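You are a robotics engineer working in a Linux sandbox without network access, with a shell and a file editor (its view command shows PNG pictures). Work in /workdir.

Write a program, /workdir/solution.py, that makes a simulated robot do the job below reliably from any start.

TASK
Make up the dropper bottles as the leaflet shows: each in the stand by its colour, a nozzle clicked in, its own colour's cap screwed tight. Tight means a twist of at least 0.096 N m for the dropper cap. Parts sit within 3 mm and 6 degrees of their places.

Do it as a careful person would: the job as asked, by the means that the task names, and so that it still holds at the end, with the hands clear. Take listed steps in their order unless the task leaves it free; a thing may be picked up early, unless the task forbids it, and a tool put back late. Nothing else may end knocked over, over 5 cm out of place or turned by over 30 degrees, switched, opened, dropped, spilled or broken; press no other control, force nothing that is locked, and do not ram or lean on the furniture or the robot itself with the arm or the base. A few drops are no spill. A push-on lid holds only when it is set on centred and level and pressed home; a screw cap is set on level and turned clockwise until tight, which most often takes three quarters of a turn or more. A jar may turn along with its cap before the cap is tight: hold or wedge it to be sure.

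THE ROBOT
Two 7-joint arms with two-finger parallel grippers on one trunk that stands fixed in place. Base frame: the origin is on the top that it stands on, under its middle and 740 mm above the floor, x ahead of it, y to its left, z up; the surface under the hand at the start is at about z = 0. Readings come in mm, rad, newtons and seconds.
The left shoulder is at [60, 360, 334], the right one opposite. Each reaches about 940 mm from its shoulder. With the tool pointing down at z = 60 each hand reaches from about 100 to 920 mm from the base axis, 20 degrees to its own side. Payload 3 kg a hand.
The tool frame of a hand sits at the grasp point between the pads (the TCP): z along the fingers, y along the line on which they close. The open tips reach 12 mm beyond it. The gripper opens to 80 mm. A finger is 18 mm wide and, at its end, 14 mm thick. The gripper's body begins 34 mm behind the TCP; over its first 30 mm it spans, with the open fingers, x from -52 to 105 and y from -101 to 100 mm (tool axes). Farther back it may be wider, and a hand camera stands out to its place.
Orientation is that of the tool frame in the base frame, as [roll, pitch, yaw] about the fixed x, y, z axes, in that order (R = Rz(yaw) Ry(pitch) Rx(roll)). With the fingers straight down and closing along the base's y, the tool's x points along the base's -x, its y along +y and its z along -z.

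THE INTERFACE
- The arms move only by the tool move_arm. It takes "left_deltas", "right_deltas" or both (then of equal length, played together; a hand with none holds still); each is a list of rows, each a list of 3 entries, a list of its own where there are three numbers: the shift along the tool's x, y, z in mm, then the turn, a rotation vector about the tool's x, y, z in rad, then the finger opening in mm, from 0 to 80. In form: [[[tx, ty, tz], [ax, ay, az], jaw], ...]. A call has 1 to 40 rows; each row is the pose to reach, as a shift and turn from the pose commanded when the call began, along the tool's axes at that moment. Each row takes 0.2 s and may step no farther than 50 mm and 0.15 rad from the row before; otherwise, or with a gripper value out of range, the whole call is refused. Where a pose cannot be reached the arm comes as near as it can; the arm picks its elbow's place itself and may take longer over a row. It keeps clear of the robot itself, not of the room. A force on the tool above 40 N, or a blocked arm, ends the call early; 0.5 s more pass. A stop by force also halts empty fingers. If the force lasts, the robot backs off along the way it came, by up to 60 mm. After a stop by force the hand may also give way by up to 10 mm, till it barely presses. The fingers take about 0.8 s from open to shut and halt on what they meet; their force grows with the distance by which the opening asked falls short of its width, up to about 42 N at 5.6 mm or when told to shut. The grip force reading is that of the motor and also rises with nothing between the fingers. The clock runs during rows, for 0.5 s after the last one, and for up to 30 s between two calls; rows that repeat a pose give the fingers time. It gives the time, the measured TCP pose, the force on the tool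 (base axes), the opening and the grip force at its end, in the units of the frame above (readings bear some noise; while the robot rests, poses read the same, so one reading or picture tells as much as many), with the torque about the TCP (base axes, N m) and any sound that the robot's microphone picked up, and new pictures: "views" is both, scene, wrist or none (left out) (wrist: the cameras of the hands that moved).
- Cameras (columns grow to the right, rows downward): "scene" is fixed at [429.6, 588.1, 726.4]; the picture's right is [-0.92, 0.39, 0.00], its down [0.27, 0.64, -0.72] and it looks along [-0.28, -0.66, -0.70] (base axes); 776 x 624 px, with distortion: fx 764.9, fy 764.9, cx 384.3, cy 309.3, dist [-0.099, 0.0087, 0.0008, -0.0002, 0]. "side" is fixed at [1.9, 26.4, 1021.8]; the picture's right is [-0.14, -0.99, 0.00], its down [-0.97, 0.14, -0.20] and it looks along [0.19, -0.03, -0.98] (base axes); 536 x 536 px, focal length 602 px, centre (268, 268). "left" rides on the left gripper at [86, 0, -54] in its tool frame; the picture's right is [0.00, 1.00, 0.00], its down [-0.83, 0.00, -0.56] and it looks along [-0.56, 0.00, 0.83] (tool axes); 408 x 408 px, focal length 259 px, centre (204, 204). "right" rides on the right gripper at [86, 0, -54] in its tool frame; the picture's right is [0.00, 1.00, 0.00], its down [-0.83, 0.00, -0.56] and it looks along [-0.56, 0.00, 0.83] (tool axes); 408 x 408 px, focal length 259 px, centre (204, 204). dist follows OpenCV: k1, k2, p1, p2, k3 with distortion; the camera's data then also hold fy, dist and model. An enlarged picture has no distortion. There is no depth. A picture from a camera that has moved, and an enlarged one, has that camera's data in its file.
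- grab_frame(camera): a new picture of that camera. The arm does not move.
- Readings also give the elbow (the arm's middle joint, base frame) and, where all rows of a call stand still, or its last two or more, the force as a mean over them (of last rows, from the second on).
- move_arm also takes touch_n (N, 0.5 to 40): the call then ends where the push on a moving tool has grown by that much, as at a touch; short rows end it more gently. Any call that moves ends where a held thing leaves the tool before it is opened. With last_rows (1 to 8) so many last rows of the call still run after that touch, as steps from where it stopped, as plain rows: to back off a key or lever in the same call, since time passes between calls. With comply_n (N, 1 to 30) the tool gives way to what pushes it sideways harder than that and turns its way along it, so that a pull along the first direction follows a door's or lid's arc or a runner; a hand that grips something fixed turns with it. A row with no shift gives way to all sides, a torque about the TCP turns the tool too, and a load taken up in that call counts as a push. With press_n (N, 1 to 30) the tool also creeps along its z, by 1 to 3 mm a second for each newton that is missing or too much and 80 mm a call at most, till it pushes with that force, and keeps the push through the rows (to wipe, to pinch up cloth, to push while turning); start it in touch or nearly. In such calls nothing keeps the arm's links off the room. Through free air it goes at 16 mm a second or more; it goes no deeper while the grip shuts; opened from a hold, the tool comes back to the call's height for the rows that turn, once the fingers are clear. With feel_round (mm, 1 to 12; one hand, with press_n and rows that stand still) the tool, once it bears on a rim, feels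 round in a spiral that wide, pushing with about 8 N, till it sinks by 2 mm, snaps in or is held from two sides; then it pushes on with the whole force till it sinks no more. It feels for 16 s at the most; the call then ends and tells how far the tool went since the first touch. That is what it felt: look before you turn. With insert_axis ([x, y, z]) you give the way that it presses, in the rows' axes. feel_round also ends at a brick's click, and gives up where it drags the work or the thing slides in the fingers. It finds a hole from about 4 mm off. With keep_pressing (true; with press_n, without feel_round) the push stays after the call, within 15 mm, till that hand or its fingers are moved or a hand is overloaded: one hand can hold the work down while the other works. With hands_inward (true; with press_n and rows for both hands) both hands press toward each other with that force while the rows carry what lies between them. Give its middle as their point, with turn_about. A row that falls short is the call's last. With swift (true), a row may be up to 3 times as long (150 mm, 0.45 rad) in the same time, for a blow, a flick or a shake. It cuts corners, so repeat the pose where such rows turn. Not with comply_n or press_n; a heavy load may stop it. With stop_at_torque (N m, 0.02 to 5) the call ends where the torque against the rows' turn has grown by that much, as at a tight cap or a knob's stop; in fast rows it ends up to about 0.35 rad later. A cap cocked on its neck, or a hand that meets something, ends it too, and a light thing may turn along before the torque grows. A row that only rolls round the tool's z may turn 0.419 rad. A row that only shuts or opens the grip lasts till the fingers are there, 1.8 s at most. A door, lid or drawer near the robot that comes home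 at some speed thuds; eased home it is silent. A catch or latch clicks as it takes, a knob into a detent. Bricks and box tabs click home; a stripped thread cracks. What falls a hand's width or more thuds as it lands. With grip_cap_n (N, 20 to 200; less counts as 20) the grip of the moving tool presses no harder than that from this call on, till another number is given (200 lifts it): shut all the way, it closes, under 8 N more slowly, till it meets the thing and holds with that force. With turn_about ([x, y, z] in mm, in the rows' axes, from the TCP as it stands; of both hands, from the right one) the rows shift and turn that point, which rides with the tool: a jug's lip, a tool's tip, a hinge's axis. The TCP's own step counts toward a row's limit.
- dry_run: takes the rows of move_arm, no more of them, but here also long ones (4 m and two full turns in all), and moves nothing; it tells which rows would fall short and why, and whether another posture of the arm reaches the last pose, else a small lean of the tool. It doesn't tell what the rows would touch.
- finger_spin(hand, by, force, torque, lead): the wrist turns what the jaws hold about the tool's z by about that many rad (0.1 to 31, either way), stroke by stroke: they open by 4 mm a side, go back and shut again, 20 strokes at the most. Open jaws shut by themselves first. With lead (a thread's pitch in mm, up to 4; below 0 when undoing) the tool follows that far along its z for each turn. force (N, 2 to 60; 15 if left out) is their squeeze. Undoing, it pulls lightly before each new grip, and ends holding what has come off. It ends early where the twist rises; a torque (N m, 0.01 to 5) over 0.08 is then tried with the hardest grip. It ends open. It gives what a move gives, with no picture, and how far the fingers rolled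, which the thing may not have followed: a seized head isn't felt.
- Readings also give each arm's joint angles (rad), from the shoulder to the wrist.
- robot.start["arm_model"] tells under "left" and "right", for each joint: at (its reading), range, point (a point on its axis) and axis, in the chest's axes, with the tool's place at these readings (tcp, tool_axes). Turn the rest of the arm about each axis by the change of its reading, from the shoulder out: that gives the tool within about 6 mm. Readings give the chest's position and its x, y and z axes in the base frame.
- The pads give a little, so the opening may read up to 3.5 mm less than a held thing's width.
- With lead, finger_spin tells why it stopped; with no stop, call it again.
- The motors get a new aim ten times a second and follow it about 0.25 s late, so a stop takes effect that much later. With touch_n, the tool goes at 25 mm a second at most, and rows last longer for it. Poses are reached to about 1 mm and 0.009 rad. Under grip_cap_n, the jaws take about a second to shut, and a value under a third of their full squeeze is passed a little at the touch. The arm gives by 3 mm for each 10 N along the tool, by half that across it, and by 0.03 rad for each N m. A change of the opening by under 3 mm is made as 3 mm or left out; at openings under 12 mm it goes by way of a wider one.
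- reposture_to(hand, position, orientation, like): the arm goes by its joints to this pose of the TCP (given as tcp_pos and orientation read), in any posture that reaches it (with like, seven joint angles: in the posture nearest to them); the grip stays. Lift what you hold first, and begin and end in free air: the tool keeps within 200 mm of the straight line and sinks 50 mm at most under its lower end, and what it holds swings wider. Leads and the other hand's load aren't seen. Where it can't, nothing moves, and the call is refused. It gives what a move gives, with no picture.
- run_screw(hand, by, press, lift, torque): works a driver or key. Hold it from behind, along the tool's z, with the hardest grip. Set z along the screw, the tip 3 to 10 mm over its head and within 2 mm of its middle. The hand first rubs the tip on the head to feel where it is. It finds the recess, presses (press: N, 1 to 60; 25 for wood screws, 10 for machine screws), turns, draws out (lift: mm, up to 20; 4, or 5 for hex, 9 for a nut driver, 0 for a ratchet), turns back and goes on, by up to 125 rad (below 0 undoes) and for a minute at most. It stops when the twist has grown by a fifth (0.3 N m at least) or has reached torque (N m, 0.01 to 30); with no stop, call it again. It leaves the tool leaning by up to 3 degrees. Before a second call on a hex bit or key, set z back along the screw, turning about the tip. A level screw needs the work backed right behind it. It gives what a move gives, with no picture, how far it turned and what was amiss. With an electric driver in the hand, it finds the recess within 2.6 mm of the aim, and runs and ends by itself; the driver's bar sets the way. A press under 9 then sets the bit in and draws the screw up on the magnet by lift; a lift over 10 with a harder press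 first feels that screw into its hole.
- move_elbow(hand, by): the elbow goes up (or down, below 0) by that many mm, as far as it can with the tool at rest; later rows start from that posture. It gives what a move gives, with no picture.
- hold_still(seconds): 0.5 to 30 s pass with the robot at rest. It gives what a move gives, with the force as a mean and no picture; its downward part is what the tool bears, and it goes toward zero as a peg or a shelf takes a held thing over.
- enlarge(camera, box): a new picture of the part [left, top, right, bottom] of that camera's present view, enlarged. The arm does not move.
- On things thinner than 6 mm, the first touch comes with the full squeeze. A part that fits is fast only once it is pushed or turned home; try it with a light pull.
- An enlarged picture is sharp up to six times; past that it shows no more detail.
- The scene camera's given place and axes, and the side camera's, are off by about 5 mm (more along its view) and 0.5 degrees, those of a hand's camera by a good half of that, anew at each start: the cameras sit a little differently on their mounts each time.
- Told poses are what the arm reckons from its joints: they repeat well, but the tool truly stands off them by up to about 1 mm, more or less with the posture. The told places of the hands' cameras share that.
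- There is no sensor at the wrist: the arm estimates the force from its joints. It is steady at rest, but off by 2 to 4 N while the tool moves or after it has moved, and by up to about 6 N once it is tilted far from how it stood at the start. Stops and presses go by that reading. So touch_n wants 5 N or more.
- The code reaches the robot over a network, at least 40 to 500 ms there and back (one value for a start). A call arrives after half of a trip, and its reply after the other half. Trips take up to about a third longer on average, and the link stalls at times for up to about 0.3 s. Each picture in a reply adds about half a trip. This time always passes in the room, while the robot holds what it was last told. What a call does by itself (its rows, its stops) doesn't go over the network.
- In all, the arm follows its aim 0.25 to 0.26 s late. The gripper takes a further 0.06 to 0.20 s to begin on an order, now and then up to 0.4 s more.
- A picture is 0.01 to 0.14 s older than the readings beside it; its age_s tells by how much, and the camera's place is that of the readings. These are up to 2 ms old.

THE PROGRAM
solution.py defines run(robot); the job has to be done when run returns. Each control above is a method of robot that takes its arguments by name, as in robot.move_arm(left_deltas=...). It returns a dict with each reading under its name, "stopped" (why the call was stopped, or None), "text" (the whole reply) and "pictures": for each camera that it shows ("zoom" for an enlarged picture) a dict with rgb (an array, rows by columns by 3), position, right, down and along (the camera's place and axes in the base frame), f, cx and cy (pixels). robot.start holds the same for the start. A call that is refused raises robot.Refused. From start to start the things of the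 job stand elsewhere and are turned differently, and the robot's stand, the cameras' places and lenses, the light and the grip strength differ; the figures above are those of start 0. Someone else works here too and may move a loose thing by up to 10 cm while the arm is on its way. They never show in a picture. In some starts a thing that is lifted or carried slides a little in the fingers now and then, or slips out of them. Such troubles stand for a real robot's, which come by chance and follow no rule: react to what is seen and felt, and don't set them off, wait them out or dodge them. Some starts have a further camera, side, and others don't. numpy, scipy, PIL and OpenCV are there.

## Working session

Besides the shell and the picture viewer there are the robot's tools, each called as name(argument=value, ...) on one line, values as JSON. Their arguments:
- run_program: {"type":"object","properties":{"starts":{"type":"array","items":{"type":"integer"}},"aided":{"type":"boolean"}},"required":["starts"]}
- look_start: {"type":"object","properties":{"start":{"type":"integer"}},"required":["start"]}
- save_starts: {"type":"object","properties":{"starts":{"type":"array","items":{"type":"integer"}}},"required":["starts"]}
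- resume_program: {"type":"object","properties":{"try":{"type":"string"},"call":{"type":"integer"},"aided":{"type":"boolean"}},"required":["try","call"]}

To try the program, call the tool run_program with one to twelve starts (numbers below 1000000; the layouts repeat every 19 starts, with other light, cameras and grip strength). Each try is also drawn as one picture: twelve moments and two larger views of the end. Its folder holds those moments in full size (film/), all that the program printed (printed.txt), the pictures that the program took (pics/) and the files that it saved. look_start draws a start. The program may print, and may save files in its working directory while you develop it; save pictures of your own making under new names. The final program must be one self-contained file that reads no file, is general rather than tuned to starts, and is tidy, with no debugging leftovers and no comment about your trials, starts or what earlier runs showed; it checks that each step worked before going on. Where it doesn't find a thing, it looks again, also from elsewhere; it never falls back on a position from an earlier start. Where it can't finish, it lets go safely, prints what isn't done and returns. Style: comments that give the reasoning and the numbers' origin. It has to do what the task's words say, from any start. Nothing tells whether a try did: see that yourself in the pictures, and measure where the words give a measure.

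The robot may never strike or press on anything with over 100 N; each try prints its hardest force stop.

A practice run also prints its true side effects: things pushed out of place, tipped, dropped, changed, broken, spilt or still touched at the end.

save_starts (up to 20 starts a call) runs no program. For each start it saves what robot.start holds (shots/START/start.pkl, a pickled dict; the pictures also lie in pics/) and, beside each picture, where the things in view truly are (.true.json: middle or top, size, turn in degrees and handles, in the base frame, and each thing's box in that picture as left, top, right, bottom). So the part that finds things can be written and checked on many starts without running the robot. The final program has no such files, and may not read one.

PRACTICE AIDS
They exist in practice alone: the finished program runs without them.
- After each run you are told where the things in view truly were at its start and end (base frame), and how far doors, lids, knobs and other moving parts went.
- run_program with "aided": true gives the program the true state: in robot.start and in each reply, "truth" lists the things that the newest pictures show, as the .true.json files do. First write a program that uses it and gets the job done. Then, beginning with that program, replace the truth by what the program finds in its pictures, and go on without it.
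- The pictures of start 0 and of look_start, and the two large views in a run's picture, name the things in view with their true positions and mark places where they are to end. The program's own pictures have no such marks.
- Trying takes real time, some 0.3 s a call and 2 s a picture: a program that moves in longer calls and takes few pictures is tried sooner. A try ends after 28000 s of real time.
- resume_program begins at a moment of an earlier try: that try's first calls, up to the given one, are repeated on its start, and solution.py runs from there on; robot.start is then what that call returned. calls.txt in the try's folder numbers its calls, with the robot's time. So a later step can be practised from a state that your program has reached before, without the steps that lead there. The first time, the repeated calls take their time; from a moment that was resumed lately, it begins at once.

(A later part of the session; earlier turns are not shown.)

```bash
cd /workdir && ls && wc -l src/*.py && cat build.py && cat src/p0_head.py src/p1_geom.py src/p2_shapes.py
```

```text
ba1.py
ba2.py
ba3.py
ba4.py
ba5.py
build.py
cal1.pkl
cal3.pkl
cal5.pkl
core.py
dev
exbase.py
kin.py
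layouts.py
meas.py
meas2.py
meas3.py
meas3b.py
mont.py
pics
runs
shots
show_starts.py
solution.py
src
start0
sv.py
t_cal.py
t_find.py
t_ik.py
v
   15 src/p0_head.py
   95 src/p1_geom.py
   85 src/p2_shapes.py
  310 src/p3_vision.py
  288 src/p4_arm.py
  266 src/p5_find.py
  222 src/p6_plan.py
 1281 total
import sys,glob
parts=[open(f).read().rstrip('\n') for f in sorted(glob.glob('/workdir/src/p*.py'))]
text='\n\n\n'.join(parts)+'\n'
open('/workdir/core.py','w').write(text)
for name in sys.argv[1:]: text+='\n\n'+open(f'/workdir/dev/{name}.py').read()
open('/workdir/solution.py','w').write(text)
print(len(text.split('\n')),'lines')
"""Make up three dropper bottles: bottles into the stand, nozzles clicked in, caps screwed tight.

Lengths are in mm, angles in rad, forces in N. A pose is a 4 x 4 matrix in the base frame.
"""
import itertools
from collections import namedtuple

import cv2
import numpy as np
from scipy.optimize import least_squares
from scipy.spatial.transform import Rotation


class Trouble(Exception):
    """A step did not work; the caller may look again and retry."""
# ---------------------------------------------------------------- geometry

X, Y, Z = np.eye(3)


def unit(vector):
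    return vector / np.linalg.norm(vector)


def shift(x=0., y=0., z=0.):
    place = np.eye(4)
    place[:3, 3] = x, y, z
    return place


def turn(vector):
    place = np.eye(4)
    place[:3, :3] = Rotation.from_rotvec(vector).as_matrix()
    return place


def aimed(position, z, x=None):
    """The pose at position with its z along z and its x as near to x as can be."""
    z = unit(np.asarray(z, float))
    x = np.asarray(x if x is not None else X if abs(z[0]) < 0.8 else Y, float)
    x = unit(x - z * (x @ z))
    place = shift(*position)
    place[:3, :3] = np.c_[x, np.cross(z, x), z]
    return place


def heading(angle, rise=0.):
    return np.array([np.cos(angle) * np.cos(rise), np.sin(angle) * np.cos(rise), np.sin(rise)])


def inverse(place):
    return np.linalg.inv(place)


def carry(place, points):
    return np.asarray(points, float) @ place[:3, :3].T + place[:3, 3]


def rotation_of(place):
    return Rotation.from_matrix(place[..., :3, :3]).as_rotvec()


def apart(one, other):
    """Distance and angle between two poses."""
    step = inverse(one) @ other
    return np.linalg.norm(step[:3, 3]), np.linalg.norm(rotation_of(step))


def angle_between(one, other):
    return np.arccos(np.clip(unit(one) @ unit(other), -1, 1))


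def between(one, other, share):
    """The pose at that share of the straight way from one pose to the other."""
    step = inverse(one) @ other
    return one @ shift(*step[:3, 3] * share) @ turn(rotation_of(step) * share)


def ring(radius, z, half=None):
    """A circle round the z axis or, with half, an oblong with corners of that radius."""
    angles = (np.arange(48) + 0.5) * np.pi / 24
    flat = np.c_[np.cos(angles), np.sin(angles)]
    corner = 0 if half is None else np.sign(flat) * (np.asarray(half) - radius)
    return np.c_[radius * flat + corner, np.full(48, z)]


def lathe(*profile):
    return np.vstack([ring(*section) for section in profile])


def corners(xs, ys, zs):
    return np.array(list(itertools.product(xs, ys, zs)), float)


class Block:
    """A box that the hands must miss; round its upright edges fully and it is a cylinder."""

    def __init__(self, place, half, rounding=0.):
        self.place, self.half, self.rounding = place, np.array(half, float), rounding

    def distance(self, points):
        out = np.abs((points - self.place[:3, 3]) @ self.place[:3, :3]) - self.half
        x, y = out[..., 0] + self.rounding, out[..., 1] + self.rounding
        side = np.hypot(np.maximum(x, 0), np.maximum(y, 0)) + np.minimum(np.maximum(x, y), 0) - self.rounding
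        end = out[..., 2]
        return np.hypot(np.maximum(side, 0), np.maximum(end, 0)) + np.minimum(np.maximum(side, end), 0)


def post(place, radius, low, high):
    return Block(place @ shift(z=(low + high) / 2), (radius, radius, (high - low) / 2), radius)
# ---------------------------------------------------------------- the things of the job
# All sizes were measured by fitting outlines to enlarged pictures of the parts.

COLOURS = ('red', 'yellow', 'blue')

# Nozzle: origin in the flange's underside, z toward the tip.
PLUG_RADIUS, PLUG_LENGTH, FLANGE_RADIUS, FLANGE_HEIGHT, NOZZLE_RADIUS, NOZZLE_TIP = 5.85, 7., 8.35, 2., 6.05, 26.
NOZZLE_RISE = -0.27             # of its axis when it lies on flange and tip
# Cap: origin in the middle, z toward the closed end.
CAP_RADIUS, CAP_HALF, CAP_BORE = 13., 21.5, 9.
# Bottle: origin in the middle of its foot.
BOTTLE_HALF, BOTTLE_HEIGHT, NECK_RADIUS = 16.8, 77.7, 8.5
# Stand: origin under its middle, x along the row of pockets, y from the dots to the pockets.
STAND_HALF, STAND_HEIGHT, PITCH, DOT_Y, POCKET_Y, POCKET_FLOOR = (105., 43.), 26., 64., -28., 9., 4.
# Nozzle holder: origin under its middle, x along its three holes.
HOLDER_HALF, HOLDER_HEIGHT, HOLE_PITCH = (67.5, 25.), 16., 45.
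# Leaflet: an A3 sheet that leans back; origin in the middle of its lower edge, x away from the robot.
LEAFLET_HALF, LEAFLET_LENGTH, LEAFLET_LEAN = 210., 297., 0.52


class Shape:
    """A solid as convex pieces. Marks are convex too, but lie on it in plain view."""

    def __init__(self, pieces, marks=()):
        self.pieces, self.marks = list(pieces), list(marks)
        points = np.vstack(self.pieces + self.marks)
        self.middle = (points.min(0) + points.max(0)) / 2
        self.radius = np.linalg.norm(points - self.middle, axis=1).max()


NOZZLE = Shape([lathe((PLUG_RADIUS - 1, -PLUG_LENGTH), (PLUG_RADIUS, 1.2 - PLUG_LENGTH), (PLUG_RADIUS, 0)),
                lathe((FLANGE_RADIUS, 0), (FLANGE_RADIUS, FLANGE_HEIGHT)),
                lathe((NOZZLE_RADIUS, FLANGE_HEIGHT), (NOZZLE_RADIUS, 11), (2.45, 17)),
                lathe((2.45, 17), (1.35, NOZZLE_TIP))])
CAP = Shape([lathe((CAP_RADIUS - 0.5, -CAP_HALF), (CAP_RADIUS, 0.5 - CAP_HALF), (CAP_RADIUS, CAP_HALF - 1.6),
                   (CAP_RADIUS - 0.5, CAP_HALF - 0.5), (CAP_RADIUS - 1.6, CAP_HALF))])
NECK = Shape([], [lathe((NECK_RADIUS, 63), (NECK_RADIUS, BOTTLE_HEIGHT))])
BOTTLE = Shape([lathe((2.5, 0, BOTTLE_HALF - 1.5), (4, 1.5, BOTTLE_HALF), (4, 53, BOTTLE_HALF),
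                      (2.5, 54.5, BOTTLE_HALF - 1.5)),
                lathe((16, 54.5), (NECK_RADIUS, 63))], NECK.marks)
STAND = Shape([lathe((1, 0, STAND_HALF), (1, STAND_HEIGHT, STAND_HALF))],
              [ring(7.5, STAND_HEIGHT) + (k * PITCH, DOT_Y, 0) for k in (-1, 0, 1)])
HOLDER = Shape([lathe((0.5, 0, HOLDER_HALF), (0.5, HOLDER_HEIGHT, HOLDER_HALF))])
LEAFLET = Shape([carry(turn(Y * LEAFLET_LEAN), corners([0], (-LEAFLET_HALF, LEAFLET_HALF), (0, LEAFLET_LENGTH)) - (4, 0, 0))])
SHAPES = {'nozzle': NOZZLE, 'cap': CAP, 'bottle': BOTTLE, 'stand': STAND, 'holder': HOLDER, 'leaflet': LEAFLET}


class Thing:
    """leans: it does not lie or stand in its plain way, so its height and slant have to be measured too."""

    def __init__(self, kind, place, colour=None, leans=False):
        self.kind, self.place, self.colour, self.leans, self.shape = kind, place, colour, leans, SHAPES[kind]

    def __str__(self):
        return f'{self.colour} {self.kind}' if self.colour else self.kind

    def at(self, place):
        return Thing(self.kind, place, self.colour)

    @property
    def middle(self):
        return carry(self.place, self.shape.middle)

    @property
    def axis(self):
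        return self.place[:3, 2]

    def blocks(self):
        place = self.place
        if self.kind == 'nozzle':
            return [post(place, NOZZLE_RADIUS, -PLUG_LENGTH, 14), post(place, FLANGE_RADIUS, 0, FLANGE_HEIGHT),
                    post(place, 3, 14, NOZZLE_TIP)]
        if self.kind == 'cap':
            return [post(place, CAP_RADIUS, -CAP_HALF, CAP_HALF)]
        if self.kind == 'bottle':
            return [Block(place @ shift(z=29), (BOTTLE_HALF, BOTTLE_HALF, 29), 4), post(place, 9, 58, BOTTLE_HEIGHT)]
        if self.kind == 'leaflet':      # the sheet, a little steeper to be safe, and its foot behind it
            return [Block(place @ turn(Y * (LEAFLET_LEAN - 0.03)) @ shift(55, 0, 150), (60, LEAFLET_HALF + 2, 155)),
                    Block(place @ shift(95), (100, LEAFLET_HALF + 2, 3))]
        half, height = (STAND_HALF, STAND_HEIGHT) if self.kind == 'stand' else (HOLDER_HALF, HOLDER_HEIGHT)
        return [Block(place @ shift(z=height / 2), (*half, height / 2))]


def blocks_of(things):
    return [block for thing in things for block in thing.blocks()]
```

```bash
cd /workdir && cat src/p3_vision.py
```

```text
# ---------------------------------------------------------------- pictures and outline fitting

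class View:
    """A picture with the pose of its camera (x right, y down, z along the view)."""

    def __init__(self, picture, camera, covers=(), table=(0, 0)):
        """covers: convex pieces in front of all else. table: the table's green and warm in this camera."""
        self.rgb, self.focal, self.camera, self.table = picture['rgb'], picture['f'], camera, table
        self.centre = np.array([picture['cx'], picture['cy']]) - 0.5    # pixel k spans k to k + 1
        self.size = np.array(self.rgb.shape[1::-1])
        self.eye = camera[:3, 3]
        # Differences of logarithms keep a surface's colour the same in light and shade.
        red, green, blue = cv2.split(np.log(cv2.GaussianBlur(self.rgb.astype(np.float32), (0, 0), 0.8) + 8))
        self.light, self.green, self.warm = (red + green + blue) / 3, green - (red + blue) / 2, red - blue
        # White differs from the table by only 0.1 in green, so that channel is raised above shadow edges.
        self.channels = cv2.merge([self.light, 5 * self.green, self.warm])
        self.covers = [self.hull(cover)[1] for cover in covers]
        self.maps = {}

    def depth(self, points):
        return (points - self.eye) @ self.camera[:3, 2]

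    def project(self, points):
        local = (points - self.eye) @ self.camera[:3, :3]
        return self.centre + self.focal * local[..., :2] / np.maximum(local[..., 2:], 1)

    def scale(self, point):
        """Pixels a mm at that point."""
        return self.focal / max(self.depth(point), 1)

    def ray(self, pixels):
        flat = (np.asarray(pixels, float) - self.centre) / self.focal
        return np.concatenate([flat, np.ones_like(flat[..., :1])], -1) @ self.camera[:3, :3].T

    def on_level(self, pixels, height):
        ray = self.ray(pixels)
        return self.eye + ray * (height - self.eye[2]) / np.minimum(ray[..., 2:], -1e-3)

    def hull(self, points):
        pixels = self.project(points)
        order = cv2.convexHull(pixels.astype(np.float32), returnPoints=False).ravel()
        return order, pixels[order]

    def shows(self, pixels, margin=2):
        """Which pixels lie in the picture and are not behind a finger."""
        seen = ((pixels > margin) & (pixels < self.size - 1 - margin)).all(-1)
        for cover in self.covers:
            seen &= outside(cover, pixels) > margin
        return seen

    def hidden(self, points, blocks):
        """Which points have a block between them and the camera."""
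        steps = np.geomspace(1.5, 150, 30)
        toward = self.eye - points
        rays = points[:, None] + steps[:, None] * (toward / np.linalg.norm(toward, axis=1)[:, None])[:, None]
        middle = rays.mean(0)
        width = np.linalg.norm(rays[:, 0] - middle[0], axis=1).max()
        hidden = np.zeros(len(points), bool)
        for block in blocks:
            near = block.distance(middle) < width
            if near.any():
                hidden |= (block.distance(rays[:, near]) < -0.3).any(1)
        return hidden

    def likeness(self, colour):
        """From 0 to 1, how much each pixel looks like that colour; 'any' is all but the table's."""
        if colour not in self.maps:
            green, warm = self.green - self.table[0], self.warm - self.table[1]
            # Sun and shade change the table's green by 0.02 and its warm by 0.2; each ramp begins there or beyond.
            if colour == 'red':
                found = ramp(-green, 0.2, 0.4) * ramp(warm, 0.5, 0.9)
            elif colour == 'yellow':
                found = ramp(green, 0.05, 0.2) * ramp(warm, 0.7, 1.2)
            elif colour == 'blue':
                found = ramp(-warm, 0.5, 0.9)
            elif colour == 'wood':
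                found = ramp(warm, 0.35, 0.6) * ramp(-np.abs(green + 0.05), -0.25, -0.15)
            elif colour == 'white':
                found = (ramp(-green, 0.015, 0.07) * ramp(-np.abs(warm), -0.65, -0.45) * ramp(green, -0.35, -0.25)
                         * ramp(self.light - np.median(self.light), -1.2, -0.8))
            else:
                found = np.maximum(ramp(-green, 0.015, 0.07), ramp(np.abs(warm), 0.35, 0.6))
            self.maps[colour] = found
        return self.maps[colour]


def ramp(values, low, high):
    return np.clip((values - low) / (high - low), 0, 1).astype(np.float32)


def sample(image, pixels):
    pixels = np.asarray(pixels, np.float32)
    if pixels.ndim == 2:
        return sample(image, pixels[None])[0]
    return cv2.remap(image, pixels[..., 0], pixels[..., 1], cv2.INTER_LINEAR, borderMode=cv2.BORDER_REPLICATE)


def sides(hull):
    edges = np.roll(hull, -1, 0) - hull
    lengths = np.linalg.norm(edges, axis=1) + 1e-9
    return edges, lengths, np.c_[edges[:, 1], -edges[:, 0]] / lengths[:, None]


def outside(hull, pixels):
    """How far pixels lie outside a convex polygon (below 0: inside)."""
    _, lengths, normals = sides(hull)
    real = lengths > 1e-3
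    return (pixels @ normals[real].T - (hull * normals).sum(1)[real]).max(-1)


def outline(view, shape, place, blocks=()):
    """Points of the shape's visible outline: in its own frame, as pixels, and the outward normals."""
    spacing = max(1.5, shape.radius * view.scale(carry(place, shape.middle)) / 25)
    pieces = shape.pieces + shape.marks
    hulls = [view.hull(carry(place, piece)) for piece in pieces]
    found = []
    for k, (order, hull) in enumerate(hulls):
        edges, lengths, normals = sides(hull)
        ends = np.cumsum(lengths)
        along = np.arange(spacing / 2, ends[-1], spacing)
        side = np.searchsorted(ends, along)
        share = (1 - (ends[side] - along) / lengths[side])[:, None]
        points = pieces[k][order[side]] * (1 - share) + pieces[k][np.roll(order, -1)[side]] * share
        pixels = hull[side] + edges[side] * share
        seen = view.shows(pixels)
        for m, (_, other) in enumerate(hulls):
            if m != k and k < len(shape.pieces):
                seen &= outside(other, pixels) > 0.5
        found.append(np.c_[points, pixels, normals[side]][seen])
    found = np.vstack(found)
    if len(found):
        found = found[~view.hidden(carry(place, found[:, :3]), blocks)]
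    return found[:, :3], found[:, 3:5], found[:, 5:]


def find_edges(image, pixels, normals, reach):
    """Offset along each normal to the strongest edge within reach, and that edge's slope.

    In a picture of one channel only edges from dark to bright count.
    """
    steps = np.arange(-reach - 1, reach + 1.01, 0.5)
    profile = sample(image, pixels[:, None] + normals[:, None] * steps[:, None])
    slope = profile[:, 2:] - profile[:, :-2]
    if slope.ndim == 3:
        slope = np.linalg.norm(slope, axis=2)
    steps = steps[1:-1]
    best = np.argmax((slope * (1 - 0.4 * (steps / reach) ** 2))[:, 1:-1], 1) + 1
    before, peak, after = (slope[np.arange(len(best)), best + k] for k in (-1, 0, 1))
    vertex = np.clip(0.5 * (before - after) / np.minimum(before - 2 * peak + after, -1e-9), -1, 1)
    return steps[best] + 0.5 * vertex, peak


FLAT = (30, 30, 0, 0, 0, 1)     # spreads for a thing that rests on a level: x, y and its turn about z
FREE = (30, 30, 30, 1, 1, 1)
EDGE = 0.05                     # the least slope a pixel of a true edge; grain stays below it


def fit(views, shape, place, spread=FLAT, reach=3., blocks=(), axes=np.eye(3)):
    """Move a shape until its outline lies on the edges in all views.

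    spread tells how far it may be off in shift and turn along axes; reach is the first search range in mm.
    What the blocks hide is left out. Gives the pose and the share of the outline that has an edge under it.
    """
    basis = np.kron(np.eye(2), axes) * np.array(spread, float)
    moved = np.zeros(6)
    for share in (1, 0.6, 0.35, 0.2, 0.12):
        matches = []
        for view in views:
            points, pixels, normals = outline(view, shape, place, blocks)
            if len(points):
                scale = view.scale(carry(place, shape.middle))
                span = max(reach * share * scale, 2)
                offsets, slopes = find_edges(view.channels, pixels, normals, span)
                matches.append((view, points, pixels + offsets[:, None] * normals, normals,
                                np.minimum(slopes / (2 * EDGE), 1), scale, span))
        for _ in range(3):
            pivot = carry(place, shape.middle)
            normal, pull = np.eye(6), -moved
            for view, points, edges, normals, trust, scale, span in matches:
                points = carry(place, points)
                pixels = view.project(points)
                misses = ((edges - pixels) * normals).sum(1)
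                slant = ((pixels - view.centre) * normals).sum(1) / view.focal
                pushes = np.c_[normals, -slant] @ view.camera[:3, :3].T * (view.focal / view.depth(points))[:, None]
                rows = np.c_[pushes, np.cross(points - pivot, pushes)] @ basis
                # Cauchy weights drop stray edges. Neighbours err alike, so a point counts as good to 0.4 mm only.
                weights = trust / (1 + (misses / (0.3 * span)) ** 2) / (1 + (0.4 * scale) ** 2)
                normal = normal + rows.T @ (rows * weights[:, None])
                pull = pull + rows.T @ (weights * misses)
            step = np.linalg.solve(normal, pull)
            moved = moved + step
            step = basis @ step
            place = shift(*pivot + step[:3]) @ turn(step[3:]) @ shift(*-pivot) @ place
    return place, support(views, shape, place, blocks)


def support(views, shape, place, blocks=()):
    """The share of the outline that has an edge within a third of a mm (a pixel at least)."""
    hits = [np.zeros(0)]
    for view in views:
        _, pixels, normals = outline(view, shape, place, blocks)
        if len(pixels):
            near = max(view.scale(carry(place, shape.middle)) / 3, 1)
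            offsets, slopes = find_edges(view.channels, pixels, normals, 2.5 * near)
            hits.append((np.abs(offsets) < near) & (slopes > EDGE))
    hits = np.concatenate(hits)
    return hits.sum() / max(len(hits), 30)


def sweep(view, likeness, shape, places, radius):
    """Slide each pose's silhouette over a likeness map, up to radius mm; the best matches come first.

    The score is the correlation of the map with the silhouette against a band round it.
    """
    middle = carry(places[0], shape.middle)
    grain = shape.radius / 22                     # mm a cell: fine enough to show a flange or a corner
    zoom = 1 / (grain * view.scale(middle))
    half, span = 36, int(radius / grain) + 1
    spot = view.project(middle)
    if zoom < 0.7:
        likeness = cv2.GaussianBlur(likeness, (0, 0), 0.4 / zoom)
    grid = np.stack(np.meshgrid(*[np.arange(-half - span, half + span + 1)] * 2), -1)
    patch = sample(likeness, spot + grid / zoom) * view.shows(spot + grid / zoom, 0).astype(np.float32)
    matches = []
    for place in places:
        centre = carry(place, shape.middle)
        inner = np.zeros((2 * half + 1,) * 2, np.uint8)
        for piece in shape.pieces + shape.marks:
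            cells = (view.hull(carry(place, piece))[1] - view.project(centre)) * zoom + half
            cv2.fillConvexPoly(inner, np.round(cells * 16).astype(np.int32), 1, shift=4)
        both = cv2.dilate(inner, cv2.getStructuringElement(cv2.MORPH_ELLIPSE, (9, 9))).astype(np.float32)
        share, window = inner.sum() / both.sum(), both / both.sum()
        mean, square, cross = (cv2.matchTemplate(image, kernel.astype(np.float32), cv2.TM_CCORR) for image, kernel in
                               ((patch, window), (patch ** 2, window), (patch, (inner - share) * window)))
        scores = cross / np.sqrt(share * (1 - share) * (np.maximum(square - mean ** 2, 0) + 0.01))
        _, score, _, cell = cv2.minMaxLoc(scores)
        there = view.on_level(spot + (np.array(cell) - span) / zoom, centre[2])
        matches.append((score, shift(*there - centre) @ place))
    return sorted(matches, key=lambda match: -match[0])


# ---------------------------------------------------------------- the hand's camera

# Where the camera is meant to sit in the tool frame; its true seat is up to 6 mm off.
MOUNT = aimed((86.3, 0, -54.1), (-0.5622, 0, 0.8270), Y)


def finger_lines(opening):
    """Edges of both fingers as points in the tool frame, each with the direction from dark to bright."""
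    lines = []
    for side in (-1, 1):
        for start, end, toward in (((8.87, 9.36, -4.5), (8.87, 9.36, 7.5), Y),    # black pad to white finger
                                   ((7.5, 7.96, -5.79), (-3, 7.96, -5.79), Y),    # the same behind the pad
                                   ((7.4, 3, 10.87), (7.4, 7, 10.97), Z),         # the pad's tip
                                   ((8.52, 2, -5.11), (8.52, 7.5, -5.11), Z)):    # the pad's heel
            mirror = np.array([1, side, 1])
            lines.append(((np.linspace(start, end, 12) + (0, opening / 2, 0)) * mirror, toward * mirror))
    return lines


def calibrate(shots):
    """The camera's true seat, from enlarged pictures of the fingers: (picture, opening) pairs."""
    greys = [cv2.GaussianBlur(np.sqrt(picture['rgb'].astype(np.float32).mean(2)), (0, 0), 0.8) for picture, _ in shots]
    views = [View(picture, MOUNT) for picture, _ in shots]

    def lines_in(view, opening, margin):
        for k, (points, toward) in enumerate(finger_lines(opening)):
            pixels = view.project(points)
            if view.shows(pixels, margin).all():
                normal = unit((pixels[-1] - pixels[0])[::-1] * (1, -1))
                yield k, points, pixels, normal * np.sign(normal @ (view.project(points[0] + toward) - pixels[0]))

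    # Coarse: of all seats on a grid of 0.8 mm, the one that has most contrast across the lines.
    seats = corners(*[np.arange(-8, 8.1, 0.8)] * 3)
    contrast = np.zeros(len(seats))
    for view, grey, (_, opening) in zip(views, greys, shots):
        soft = cv2.GaussianBlur(grey, (0, 0), 4)
        for _, points, _, normal in lines_in(view, opening, -20):
            pixels = view.project(points[::3] - seats[:, None])
            contrast += np.minimum(sample(soft, pixels + 5 * normal) - sample(soft, pixels - 5 * normal), 4).sum(1)

    def seat(errors):
        return shift(*MOUNT[:3, 3] + errors[:3]) @ turn(errors[3:6]) @ shift(*-MOUNT[:3, 3]) @ MOUNT

    def openings(errors):
        for view, (_, opening) in zip(views, shots):
            view.camera = seat(errors)
            view.eye = view.camera[:3, 3]
        return [opening + errors[6 + (opening > 40)] for _, opening in shots]

    # Fine: shift, turn and the error of the two openings, each held by how far it is likely to be off.
    errors = np.r_[seats[contrast.argmax()], np.zeros(5)]
    likely = np.array([3, 3, 3, 0.004, 0.004, 0.004, 0.15, 0.15])
    for reach in (14, 7, 4):
        edges = []
        for n, (view, grey, opening) in enumerate(zip(views, greys, openings(errors))):
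            for k, _, pixels, normal in lines_in(view, opening, 4):
                offsets, _ = find_edges(grey, pixels, np.tile(normal, (len(pixels), 1)), reach)
                edges.append((n, k, pixels @ normal + offsets, normal))

        def misses(errors):
            lines = [finger_lines(opening) for opening in openings(errors)]
            return np.concatenate([(views[n].project(lines[n][k][0]) @ normal - found) * 1000 / views[n].focal
                                   for n, k, found, normal in edges] + [errors / likely])    # in tenths of a mm

        result = least_squares(misses, errors, loss='soft_l1', x_scale=likely, max_nfev=20)
        errors = result.x
    if np.median(np.abs(result.fun)) > 1:
        raise Trouble('the fingers do not show clearly enough to calibrate the camera')
    return seat(errors)
```

```bash
cd /workdir && cat src/p4_arm.py
```

```text
# ---------------------------------------------------------------- the arms

TIP = 12.                 # the fingertips reach this far beyond the TCP
FINGER_HALF = 9.          # half a finger's width
PALM = -34.               # where the gripper's body begins


def finger_points(openings):
    """For each opening, the fingers' surface in the tool frame: 14 mm thick at the tip, about 26 mm at the root."""
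    finger = np.vstack([corners(np.linspace(-FINGER_HALF, FINGER_HALF, 4),
                                np.linspace(0, np.interp(z, (PALM, -6, TIP), (26, 15.5, 14)), 3), [z])
                        for z in (TIP, 7, 1, -6, -14, -24)])
    finger = finger + np.reshape(openings, (-1, 1, 1)) / 2 * Y
    return np.concatenate([finger, finger * (1, -1, 1)], 1)


# The rest of the hand, by its least and greatest corners in the tool frame; together they have the told spans.
HAND_BOXES = np.array([((-32, -101, -100), (32, 101, PALM)),    # body
                       ((-52, -45, -72), (-32, 45, -39)),       # the block on its back
                       ((50, -22, -88), (106, 22, -44))])       # camera
HAND_POINTS = np.vstack([corners(*[np.linspace(low[k], high[k], int((high[k] - low[k]) / 16) + 2) for k in (0, 1)],
                                 (low[2], high[2])) for low, high in HAND_BOXES])
WRIST_BALLS = np.array([(0, 0, -135, 60), (0, 0, -175, 62), (0, 0, -225, 60)], float)    # x, y, z, radius
FOREARM_BALLS = ((0., 85), (0.25, 80), (0.5, 70), (0.75, 70), (1., 85))    # share of the way to the elbow, radius


class Chain:
    """An arm's kinematics, for many postures at once."""

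    def __init__(self, model, chest):
        self.zero = np.array(model['at'])
        self.low, self.high = np.array(model['range']).T
        self.points = carry(chest, model['point'])
        self.axes = np.array([unit(chest[:3, :3] @ axis) for axis in model['axis']])
        self.tool = chest @ aimed(model['tcp'], model['tool_axes'][2], model['tool_axes'][0])

    def forward(self, joints):
        """Tool poses, and a point and the direction of each joint's axis."""
        place = np.tile(np.eye(4), (len(joints), 1, 1))
        points, axes = [], []
        for point, axis, angles in zip(self.points, self.axes, (joints - self.zero).T):
            points.append(place[:, :3, :3] @ point + place[:, :3, 3])
            axes.append(place[:, :3, :3] @ axis)
            cross = np.cross(np.eye(3), axis)
            place[:, :3, :3] @= (np.eye(3) + np.sin(angles)[:, None, None] * cross
                                 + (1 - np.cos(angles))[:, None, None] * (cross @ cross))
            place[:, :3, 3] = points[-1] - place[:, :3, :3] @ point
        return place @ self.tool, np.stack(points, 1), np.stack(axes, 1)

    def solve(self, goals, seeds=None):
        """Postures for the goals by damped least squares, and which of them truly get there.

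        Without seeds the search starts elbow up and facing the goal, and the last joint is wrapped into its range.
        """
        goals = np.asarray(goals)
        if seeds is None:
            wrist = goals[:, :2, 3] - 200 * goals[:, :2, 2] - self.points[0, :2]
            joints = np.tile([0, 0, 0, 2.2, 0, 1., 0], (len(goals), 1))
            joints[:, 0] = np.arctan2(wrist[:, 1], wrist[:, 0]) * np.sign(self.axes[0, 2])
        else:
            joints = np.broadcast_to(seeds, (len(goals), 7)).copy()
        low, high = self.low + 0.06, self.high - 0.06
        middle = (low + high) / 2
        for count in range(36 if seeds is None else 16):
            tools, points, axes = self.forward(joints)
            errors = np.c_[(goals[:, :3, 3] - tools[:, :3, 3]) / 300,
                           rotation_of(goals[:, :3, :3] @ tools[:, :3, :3].transpose(0, 2, 1))]
            slopes = np.concatenate([np.cross(axes, tools[:, None, :3, 3] - points) / 300, axes], 2)
            loose = seeds is None and count < 12
            # The spare freedom keeps the elbow up and the joints off their stops.
            drift = 0.3 * (np.clip(joints, low + 0.3, high - 0.3) - joints)
            drift[:, 2] -= 0.15 * joints[:, 2]
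            drift[:, 6] *= not loose
            wanted = errors - np.einsum('nji,nj->ni', slopes, drift)
            gram = slopes.transpose(0, 2, 1) @ slopes + 1e-4 * np.eye(6)
            step = drift + (slopes @ np.linalg.solve(gram, wanted[..., None]))[..., 0]
            joints = joints + step / np.maximum(np.abs(step).max(1, keepdims=True) / 0.5, 1)
            if loose:
                joints[:, 6] = (joints[:, 6] - middle[6] + np.pi) % (2 * np.pi) + middle[6] - np.pi
            joints[:, :7 - loose] = np.clip(joints, low, high)[:, :7 - loose]
        return joints, np.linalg.norm(errors, axis=1) < 0.006

    def balls(self, joints):
        """Centres and radii of the balls that wrap wrist and forearm."""
        tools, points, _ = self.forward(joints)
        wrist = WRIST_BALLS[:, :3] @ tools[:, :3, :3].transpose(0, 2, 1) + tools[:, None, :3, 3]
        shares, radii = np.array(FOREARM_BALLS).T
        forearm = points[:, 5, None] + shares[:, None] * (points[:, 3] - points[:, 5])[:, None]
        return np.concatenate([wrist, forearm], 1), np.r_[WRIST_BALLS[:, 3], radii]


def clearance(points, blocks, radii=0., enough=40.):
    """For each set of points, the least distance to the blocks (enough at most)."""
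    room = np.full(len(points), enough)
    middles = (points.min(1) + points.max(1)) / 2
    extents = np.linalg.norm(points.max(1) - middles, axis=1) + np.max(radii)
    for block in blocks:
        near = block.distance(middles) < extents + room
        if near.any():
            room[near] = np.minimum(room[near], (block.distance(points[near]) - radii).min(1))
    return room


def placed(tools, points):
    tools = np.asarray(tools)
    return points @ tools[:, :3, :3].transpose(0, 2, 1) + tools[:, None, :3, 3]


def finger_blocks(tool, opening):
    """Each finger as its end, and its thicker root."""
    return [Block(tool @ shift(0, side * (opening / 2 + half), z), (FINGER_HALF, half, length))
            for side in (-1, 1) for half, z, length in ((7.5, 3, 9), (13, -20, 14))]


def hand_blocks(tool, opening):
    return finger_blocks(tool, opening) + [Block(tool @ shift(*(low + high) / 2), (high - low) / 2)
                                           for low, high in HAND_BOXES] + [post(tool, 50, -270, -100)]


def pointing_down(x, y, z, tilt):
    """A tool pose with the fingers closing along y and tilted toward the robot, so that the camera looks down."""
    return shift(x, y, z) @ turn(Y * (np.pi + tilt))


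class Arm:
    """One arm with its gripper and camera. Both arms share the dict of the latest readings."""

    def __init__(self, robot, name, readings):
        self.robot, self.name, self.readings = robot, name, readings
        self.side = 1 if name == 'left' else -1
        axes = readings['chest axes']
        self.chain = Chain(readings['arm_model'][name], aimed(readings['chest position'], axes[2], axes[0]))
        self.base = post(shift(*self.chain.points[0, :2]), 80, 0, 330)
        self.home = self.chain.solve([pointing_down(340, self.side * 400, 500, 0.3)])[0][0]    # clear of the other arm
        self.mount, self.table = MOUNT, None    # the camera's seat, and the table's colour in its pictures
        self.jaw = 80.
        self.load = None                        # the part that it holds, and the tool's pose in that part's frame
        self.still = False

    @property
    def tool(self):
        place = shift(*self.readings[self.name + '_tcp_pos'])
        place[:3, :3] = Rotation.from_euler('xyz', self.readings[self.name + '_orientation']).as_matrix()
        return place

    @property
    def joints(self):
        return np.array(self.readings[self.name + '_joint angles'])

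    @property
    def opening(self):
        return self.readings[self.name + '_grip_width']

    @property
    def force(self):
        return np.array(self.readings[self.name + '_contact_force'])

    @property
    def held(self):
        part, hold = self.load
        return part.at(self.tool @ inverse(hold))

    def blocks(self, joints):
        """The whole arm in that posture, for the other arm to miss."""
        tools, points, axes = self.chain.forward(joints[None])
        shoulder, elbow, wrist = points[0, [1, 3, 5]]
        links = [post(aimed(start, end - start), 70, -60, np.linalg.norm(end - start) + 60)
                 for start, end in ((shoulder, elbow), (elbow, wrist))]
        return [self.base, post(aimed(shoulder, axes[0, 1]), 62, -130, 130)] + links + hand_blocks(tools[0], self.opening)

    def call(self, control, **arguments):
        reply = getattr(self.robot, control)(**arguments)
        self.readings.update(reply)
        self.still = control == 'hold_still'
        if self.load and self.opening < 3:
            part, self.load = self.load[0], None
            raise Trouble(f'the {part} slipped out of the {self.name} hand')
        return reply

    def rest(self):
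        if not self.still:
            self.call('hold_still', seconds=0.5)

    def rows(self, poses):
        steps = inverse(self.tool) @ np.asarray(poses)
        return [[step[:3, 3].tolist(), rotation_of(step).tolist(), float(self.jaw)] for step in steps]

    def play(self, poses, **options):
        return self.call('move_arm', **{self.name + '_deltas': self.rows(poses)}, **options)

    def line(self, goal, stride):
        """Poses from here to the goal, stride mm a row and turns in proportion (a row may be 50 mm, 0.15 rad)."""
        distance, angle = apart(self.tool, goal)
        count = int(max(distance / stride, angle / min(0.13, stride / 150))) + 1
        return [between(self.tool, goal, (k + 1) / count) for k in range(count)]

    def follow(self, poses, **options):
        """Go through the poses. Trouble if the arm is stopped or falls short."""
        for first in range(0, len(poses), 20):
            reply = self.play(poses[first:first + 20], **options)
            if reply['stopped']:
                raise Trouble(f'the {self.name} arm was stopped: {reply["stopped"]}')
        distance, angle = apart(self.tool, poses[-1])
        if distance > 12 or angle > 0.08:
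            raise Trouble(f'the {self.name} arm fell short by {distance:.0f} mm and {angle:.2f} rad')

    def move(self, goal, stride=30., **options):
        self.follow(self.line(goal, stride), **options)

    def settle(self, goal, **options):
        """Go to the goal and take out what the joints' friction leaves, by halves since they move in jerks."""
        self.move(goal, 20, **options)
        for _ in range(4):
            self.rest()
            distance, angle = apart(self.tool, goal)
            if distance < 0.55 and angle < 0.008:
                return
            self.move(between(self.tool, goal, 0.5 if distance < 2 else 1))
        distance, angle = apart(self.tool, goal)
        if distance > 1.5 or angle > 0.03:
            raise Trouble(f'the {self.name} arm cannot get to its place')

    def grip(self, opening, force=200):
        self.jaw = opening
        self.play([self.tool], grip_cap_n=force)
        self.rest()

    def repose(self, joints):
        tool = self.chain.forward(joints[None])[0][0]
        try:
            reply = self.call('reposture_to', hand=self.name, position=tool[:3, 3].tolist(), like=joints.tolist(),
                              orientation=Rotation.from_matrix(tool[:3, :3]).as_euler('xyz').tolist())
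        except self.robot.Refused as refusal:
            raise Trouble(f'the {self.name} arm cannot take the posture: {refusal}') from None
        if reply['stopped']:
            raise Trouble(f'the {self.name} arm was stopped: {reply["stopped"]}')

    def fingers(self):
        """The two fingers as convex pieces in the base frame, a little enlarged."""
        inner = self.opening / 2
        pieces = [np.r_[corners((-9.3, 9.3), (inner - 1, inner + 14.5), (-6, 10.5)),
                        corners((-7, 7), (inner - 1, inner + 14), [11.7])],
                  np.r_[corners((-9.3, 9.3), (inner + 7, inner + 15.5), [-5]),
                        corners((-11, 11), (inner + 1, inner + 27), [PALM])]]
        return [carry(self.tool, piece * (1, side, 1)) for piece in pieces for side in (-1, 1)]

    def picture(self, point=None, radius=None):
        """The whole picture or an enlarged one round that point (68 px of it at least: six times)."""
        self.rest()
        if point is None:
            return self.robot.grab_frame(camera=self.name)['pictures'][self.name]
        whole = self.readings['whole'][self.name]
        local = carry(inverse(self.tool @ self.mount), point)
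        size, scale = np.array(whole['rgb'].shape[1::-1]), whole['f'] / max(local[2], 1)
        half = int(np.clip(radius * scale, 34, size.min() // 2))
        u, v = np.clip(np.round([whole['cx'], whole['cy']] + local[:2] * scale), half, size - half).astype(int).tolist()
        return self.robot.enlarge(camera=self.name, box=[u - half, v - half, u + half, v + half])['pictures']['zoom']

    def look(self, point=None, radius=None):
        picture = self.picture(point, radius)
        return View(picture, self.tool @ self.mount, self.fingers(), self.table)

    def panorama(self):
        """The whole picture three times enlarged, from nine parts that are matched to it in exposure."""
        whole = self.picture()
        height, width = (size // 3 for size in whole['rgb'].shape[:2])
        tiles = []
        for v, u in itertools.product((0, height, 2 * height), (0, width, 2 * width)):
            tile = self.robot.enlarge(camera=self.name, box=[u, v, u + width, v + height])['pictures']['zoom']
            wanted, got = (cv2.resize(image, (12, 12), interpolation=cv2.INTER_AREA) + 1.
                           for image in (whole['rgb'][v:v + height, u:u + width], tile['rgb']))
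            gain = np.median(wanted / got, (0, 1))
            tiles.append(dict(tile, rgb=np.clip(tile['rgb'] * gain + 0.5, 0, 255).astype(np.uint8)))
        rgb = np.vstack([np.hstack([tile['rgb'] for tile in tiles[k:k + 3]]) for k in (0, 3, 6)])
        view = View(dict(tiles[0], rgb=rgb), self.tool @ self.mount, self.fingers(), self.table)
        if self.table is None:      # most of the strip in front of the robot is bare table
            pixels = view.project(corners(np.arange(150, 400, 10), np.arange(-450, 451, 10), [0]))
            view.table = self.table = [np.median(sample(channel, pixels[view.shows(pixels)]))
                                       for channel in (view.green, view.warm)]
        return view

    def calibrate(self):
        """Find the camera's seat from the fingers, nearly shut and wide open."""
        shots = []
        for opening, spots, radius in ((16, [0], 26), (80, [-47, 47], 15)):
            self.grip(opening)
            shots += [(self.picture(carry(self.tool, (8, y, 2)), radius), self.opening) for y in spots]
        self.mount = calibrate(shots)
```

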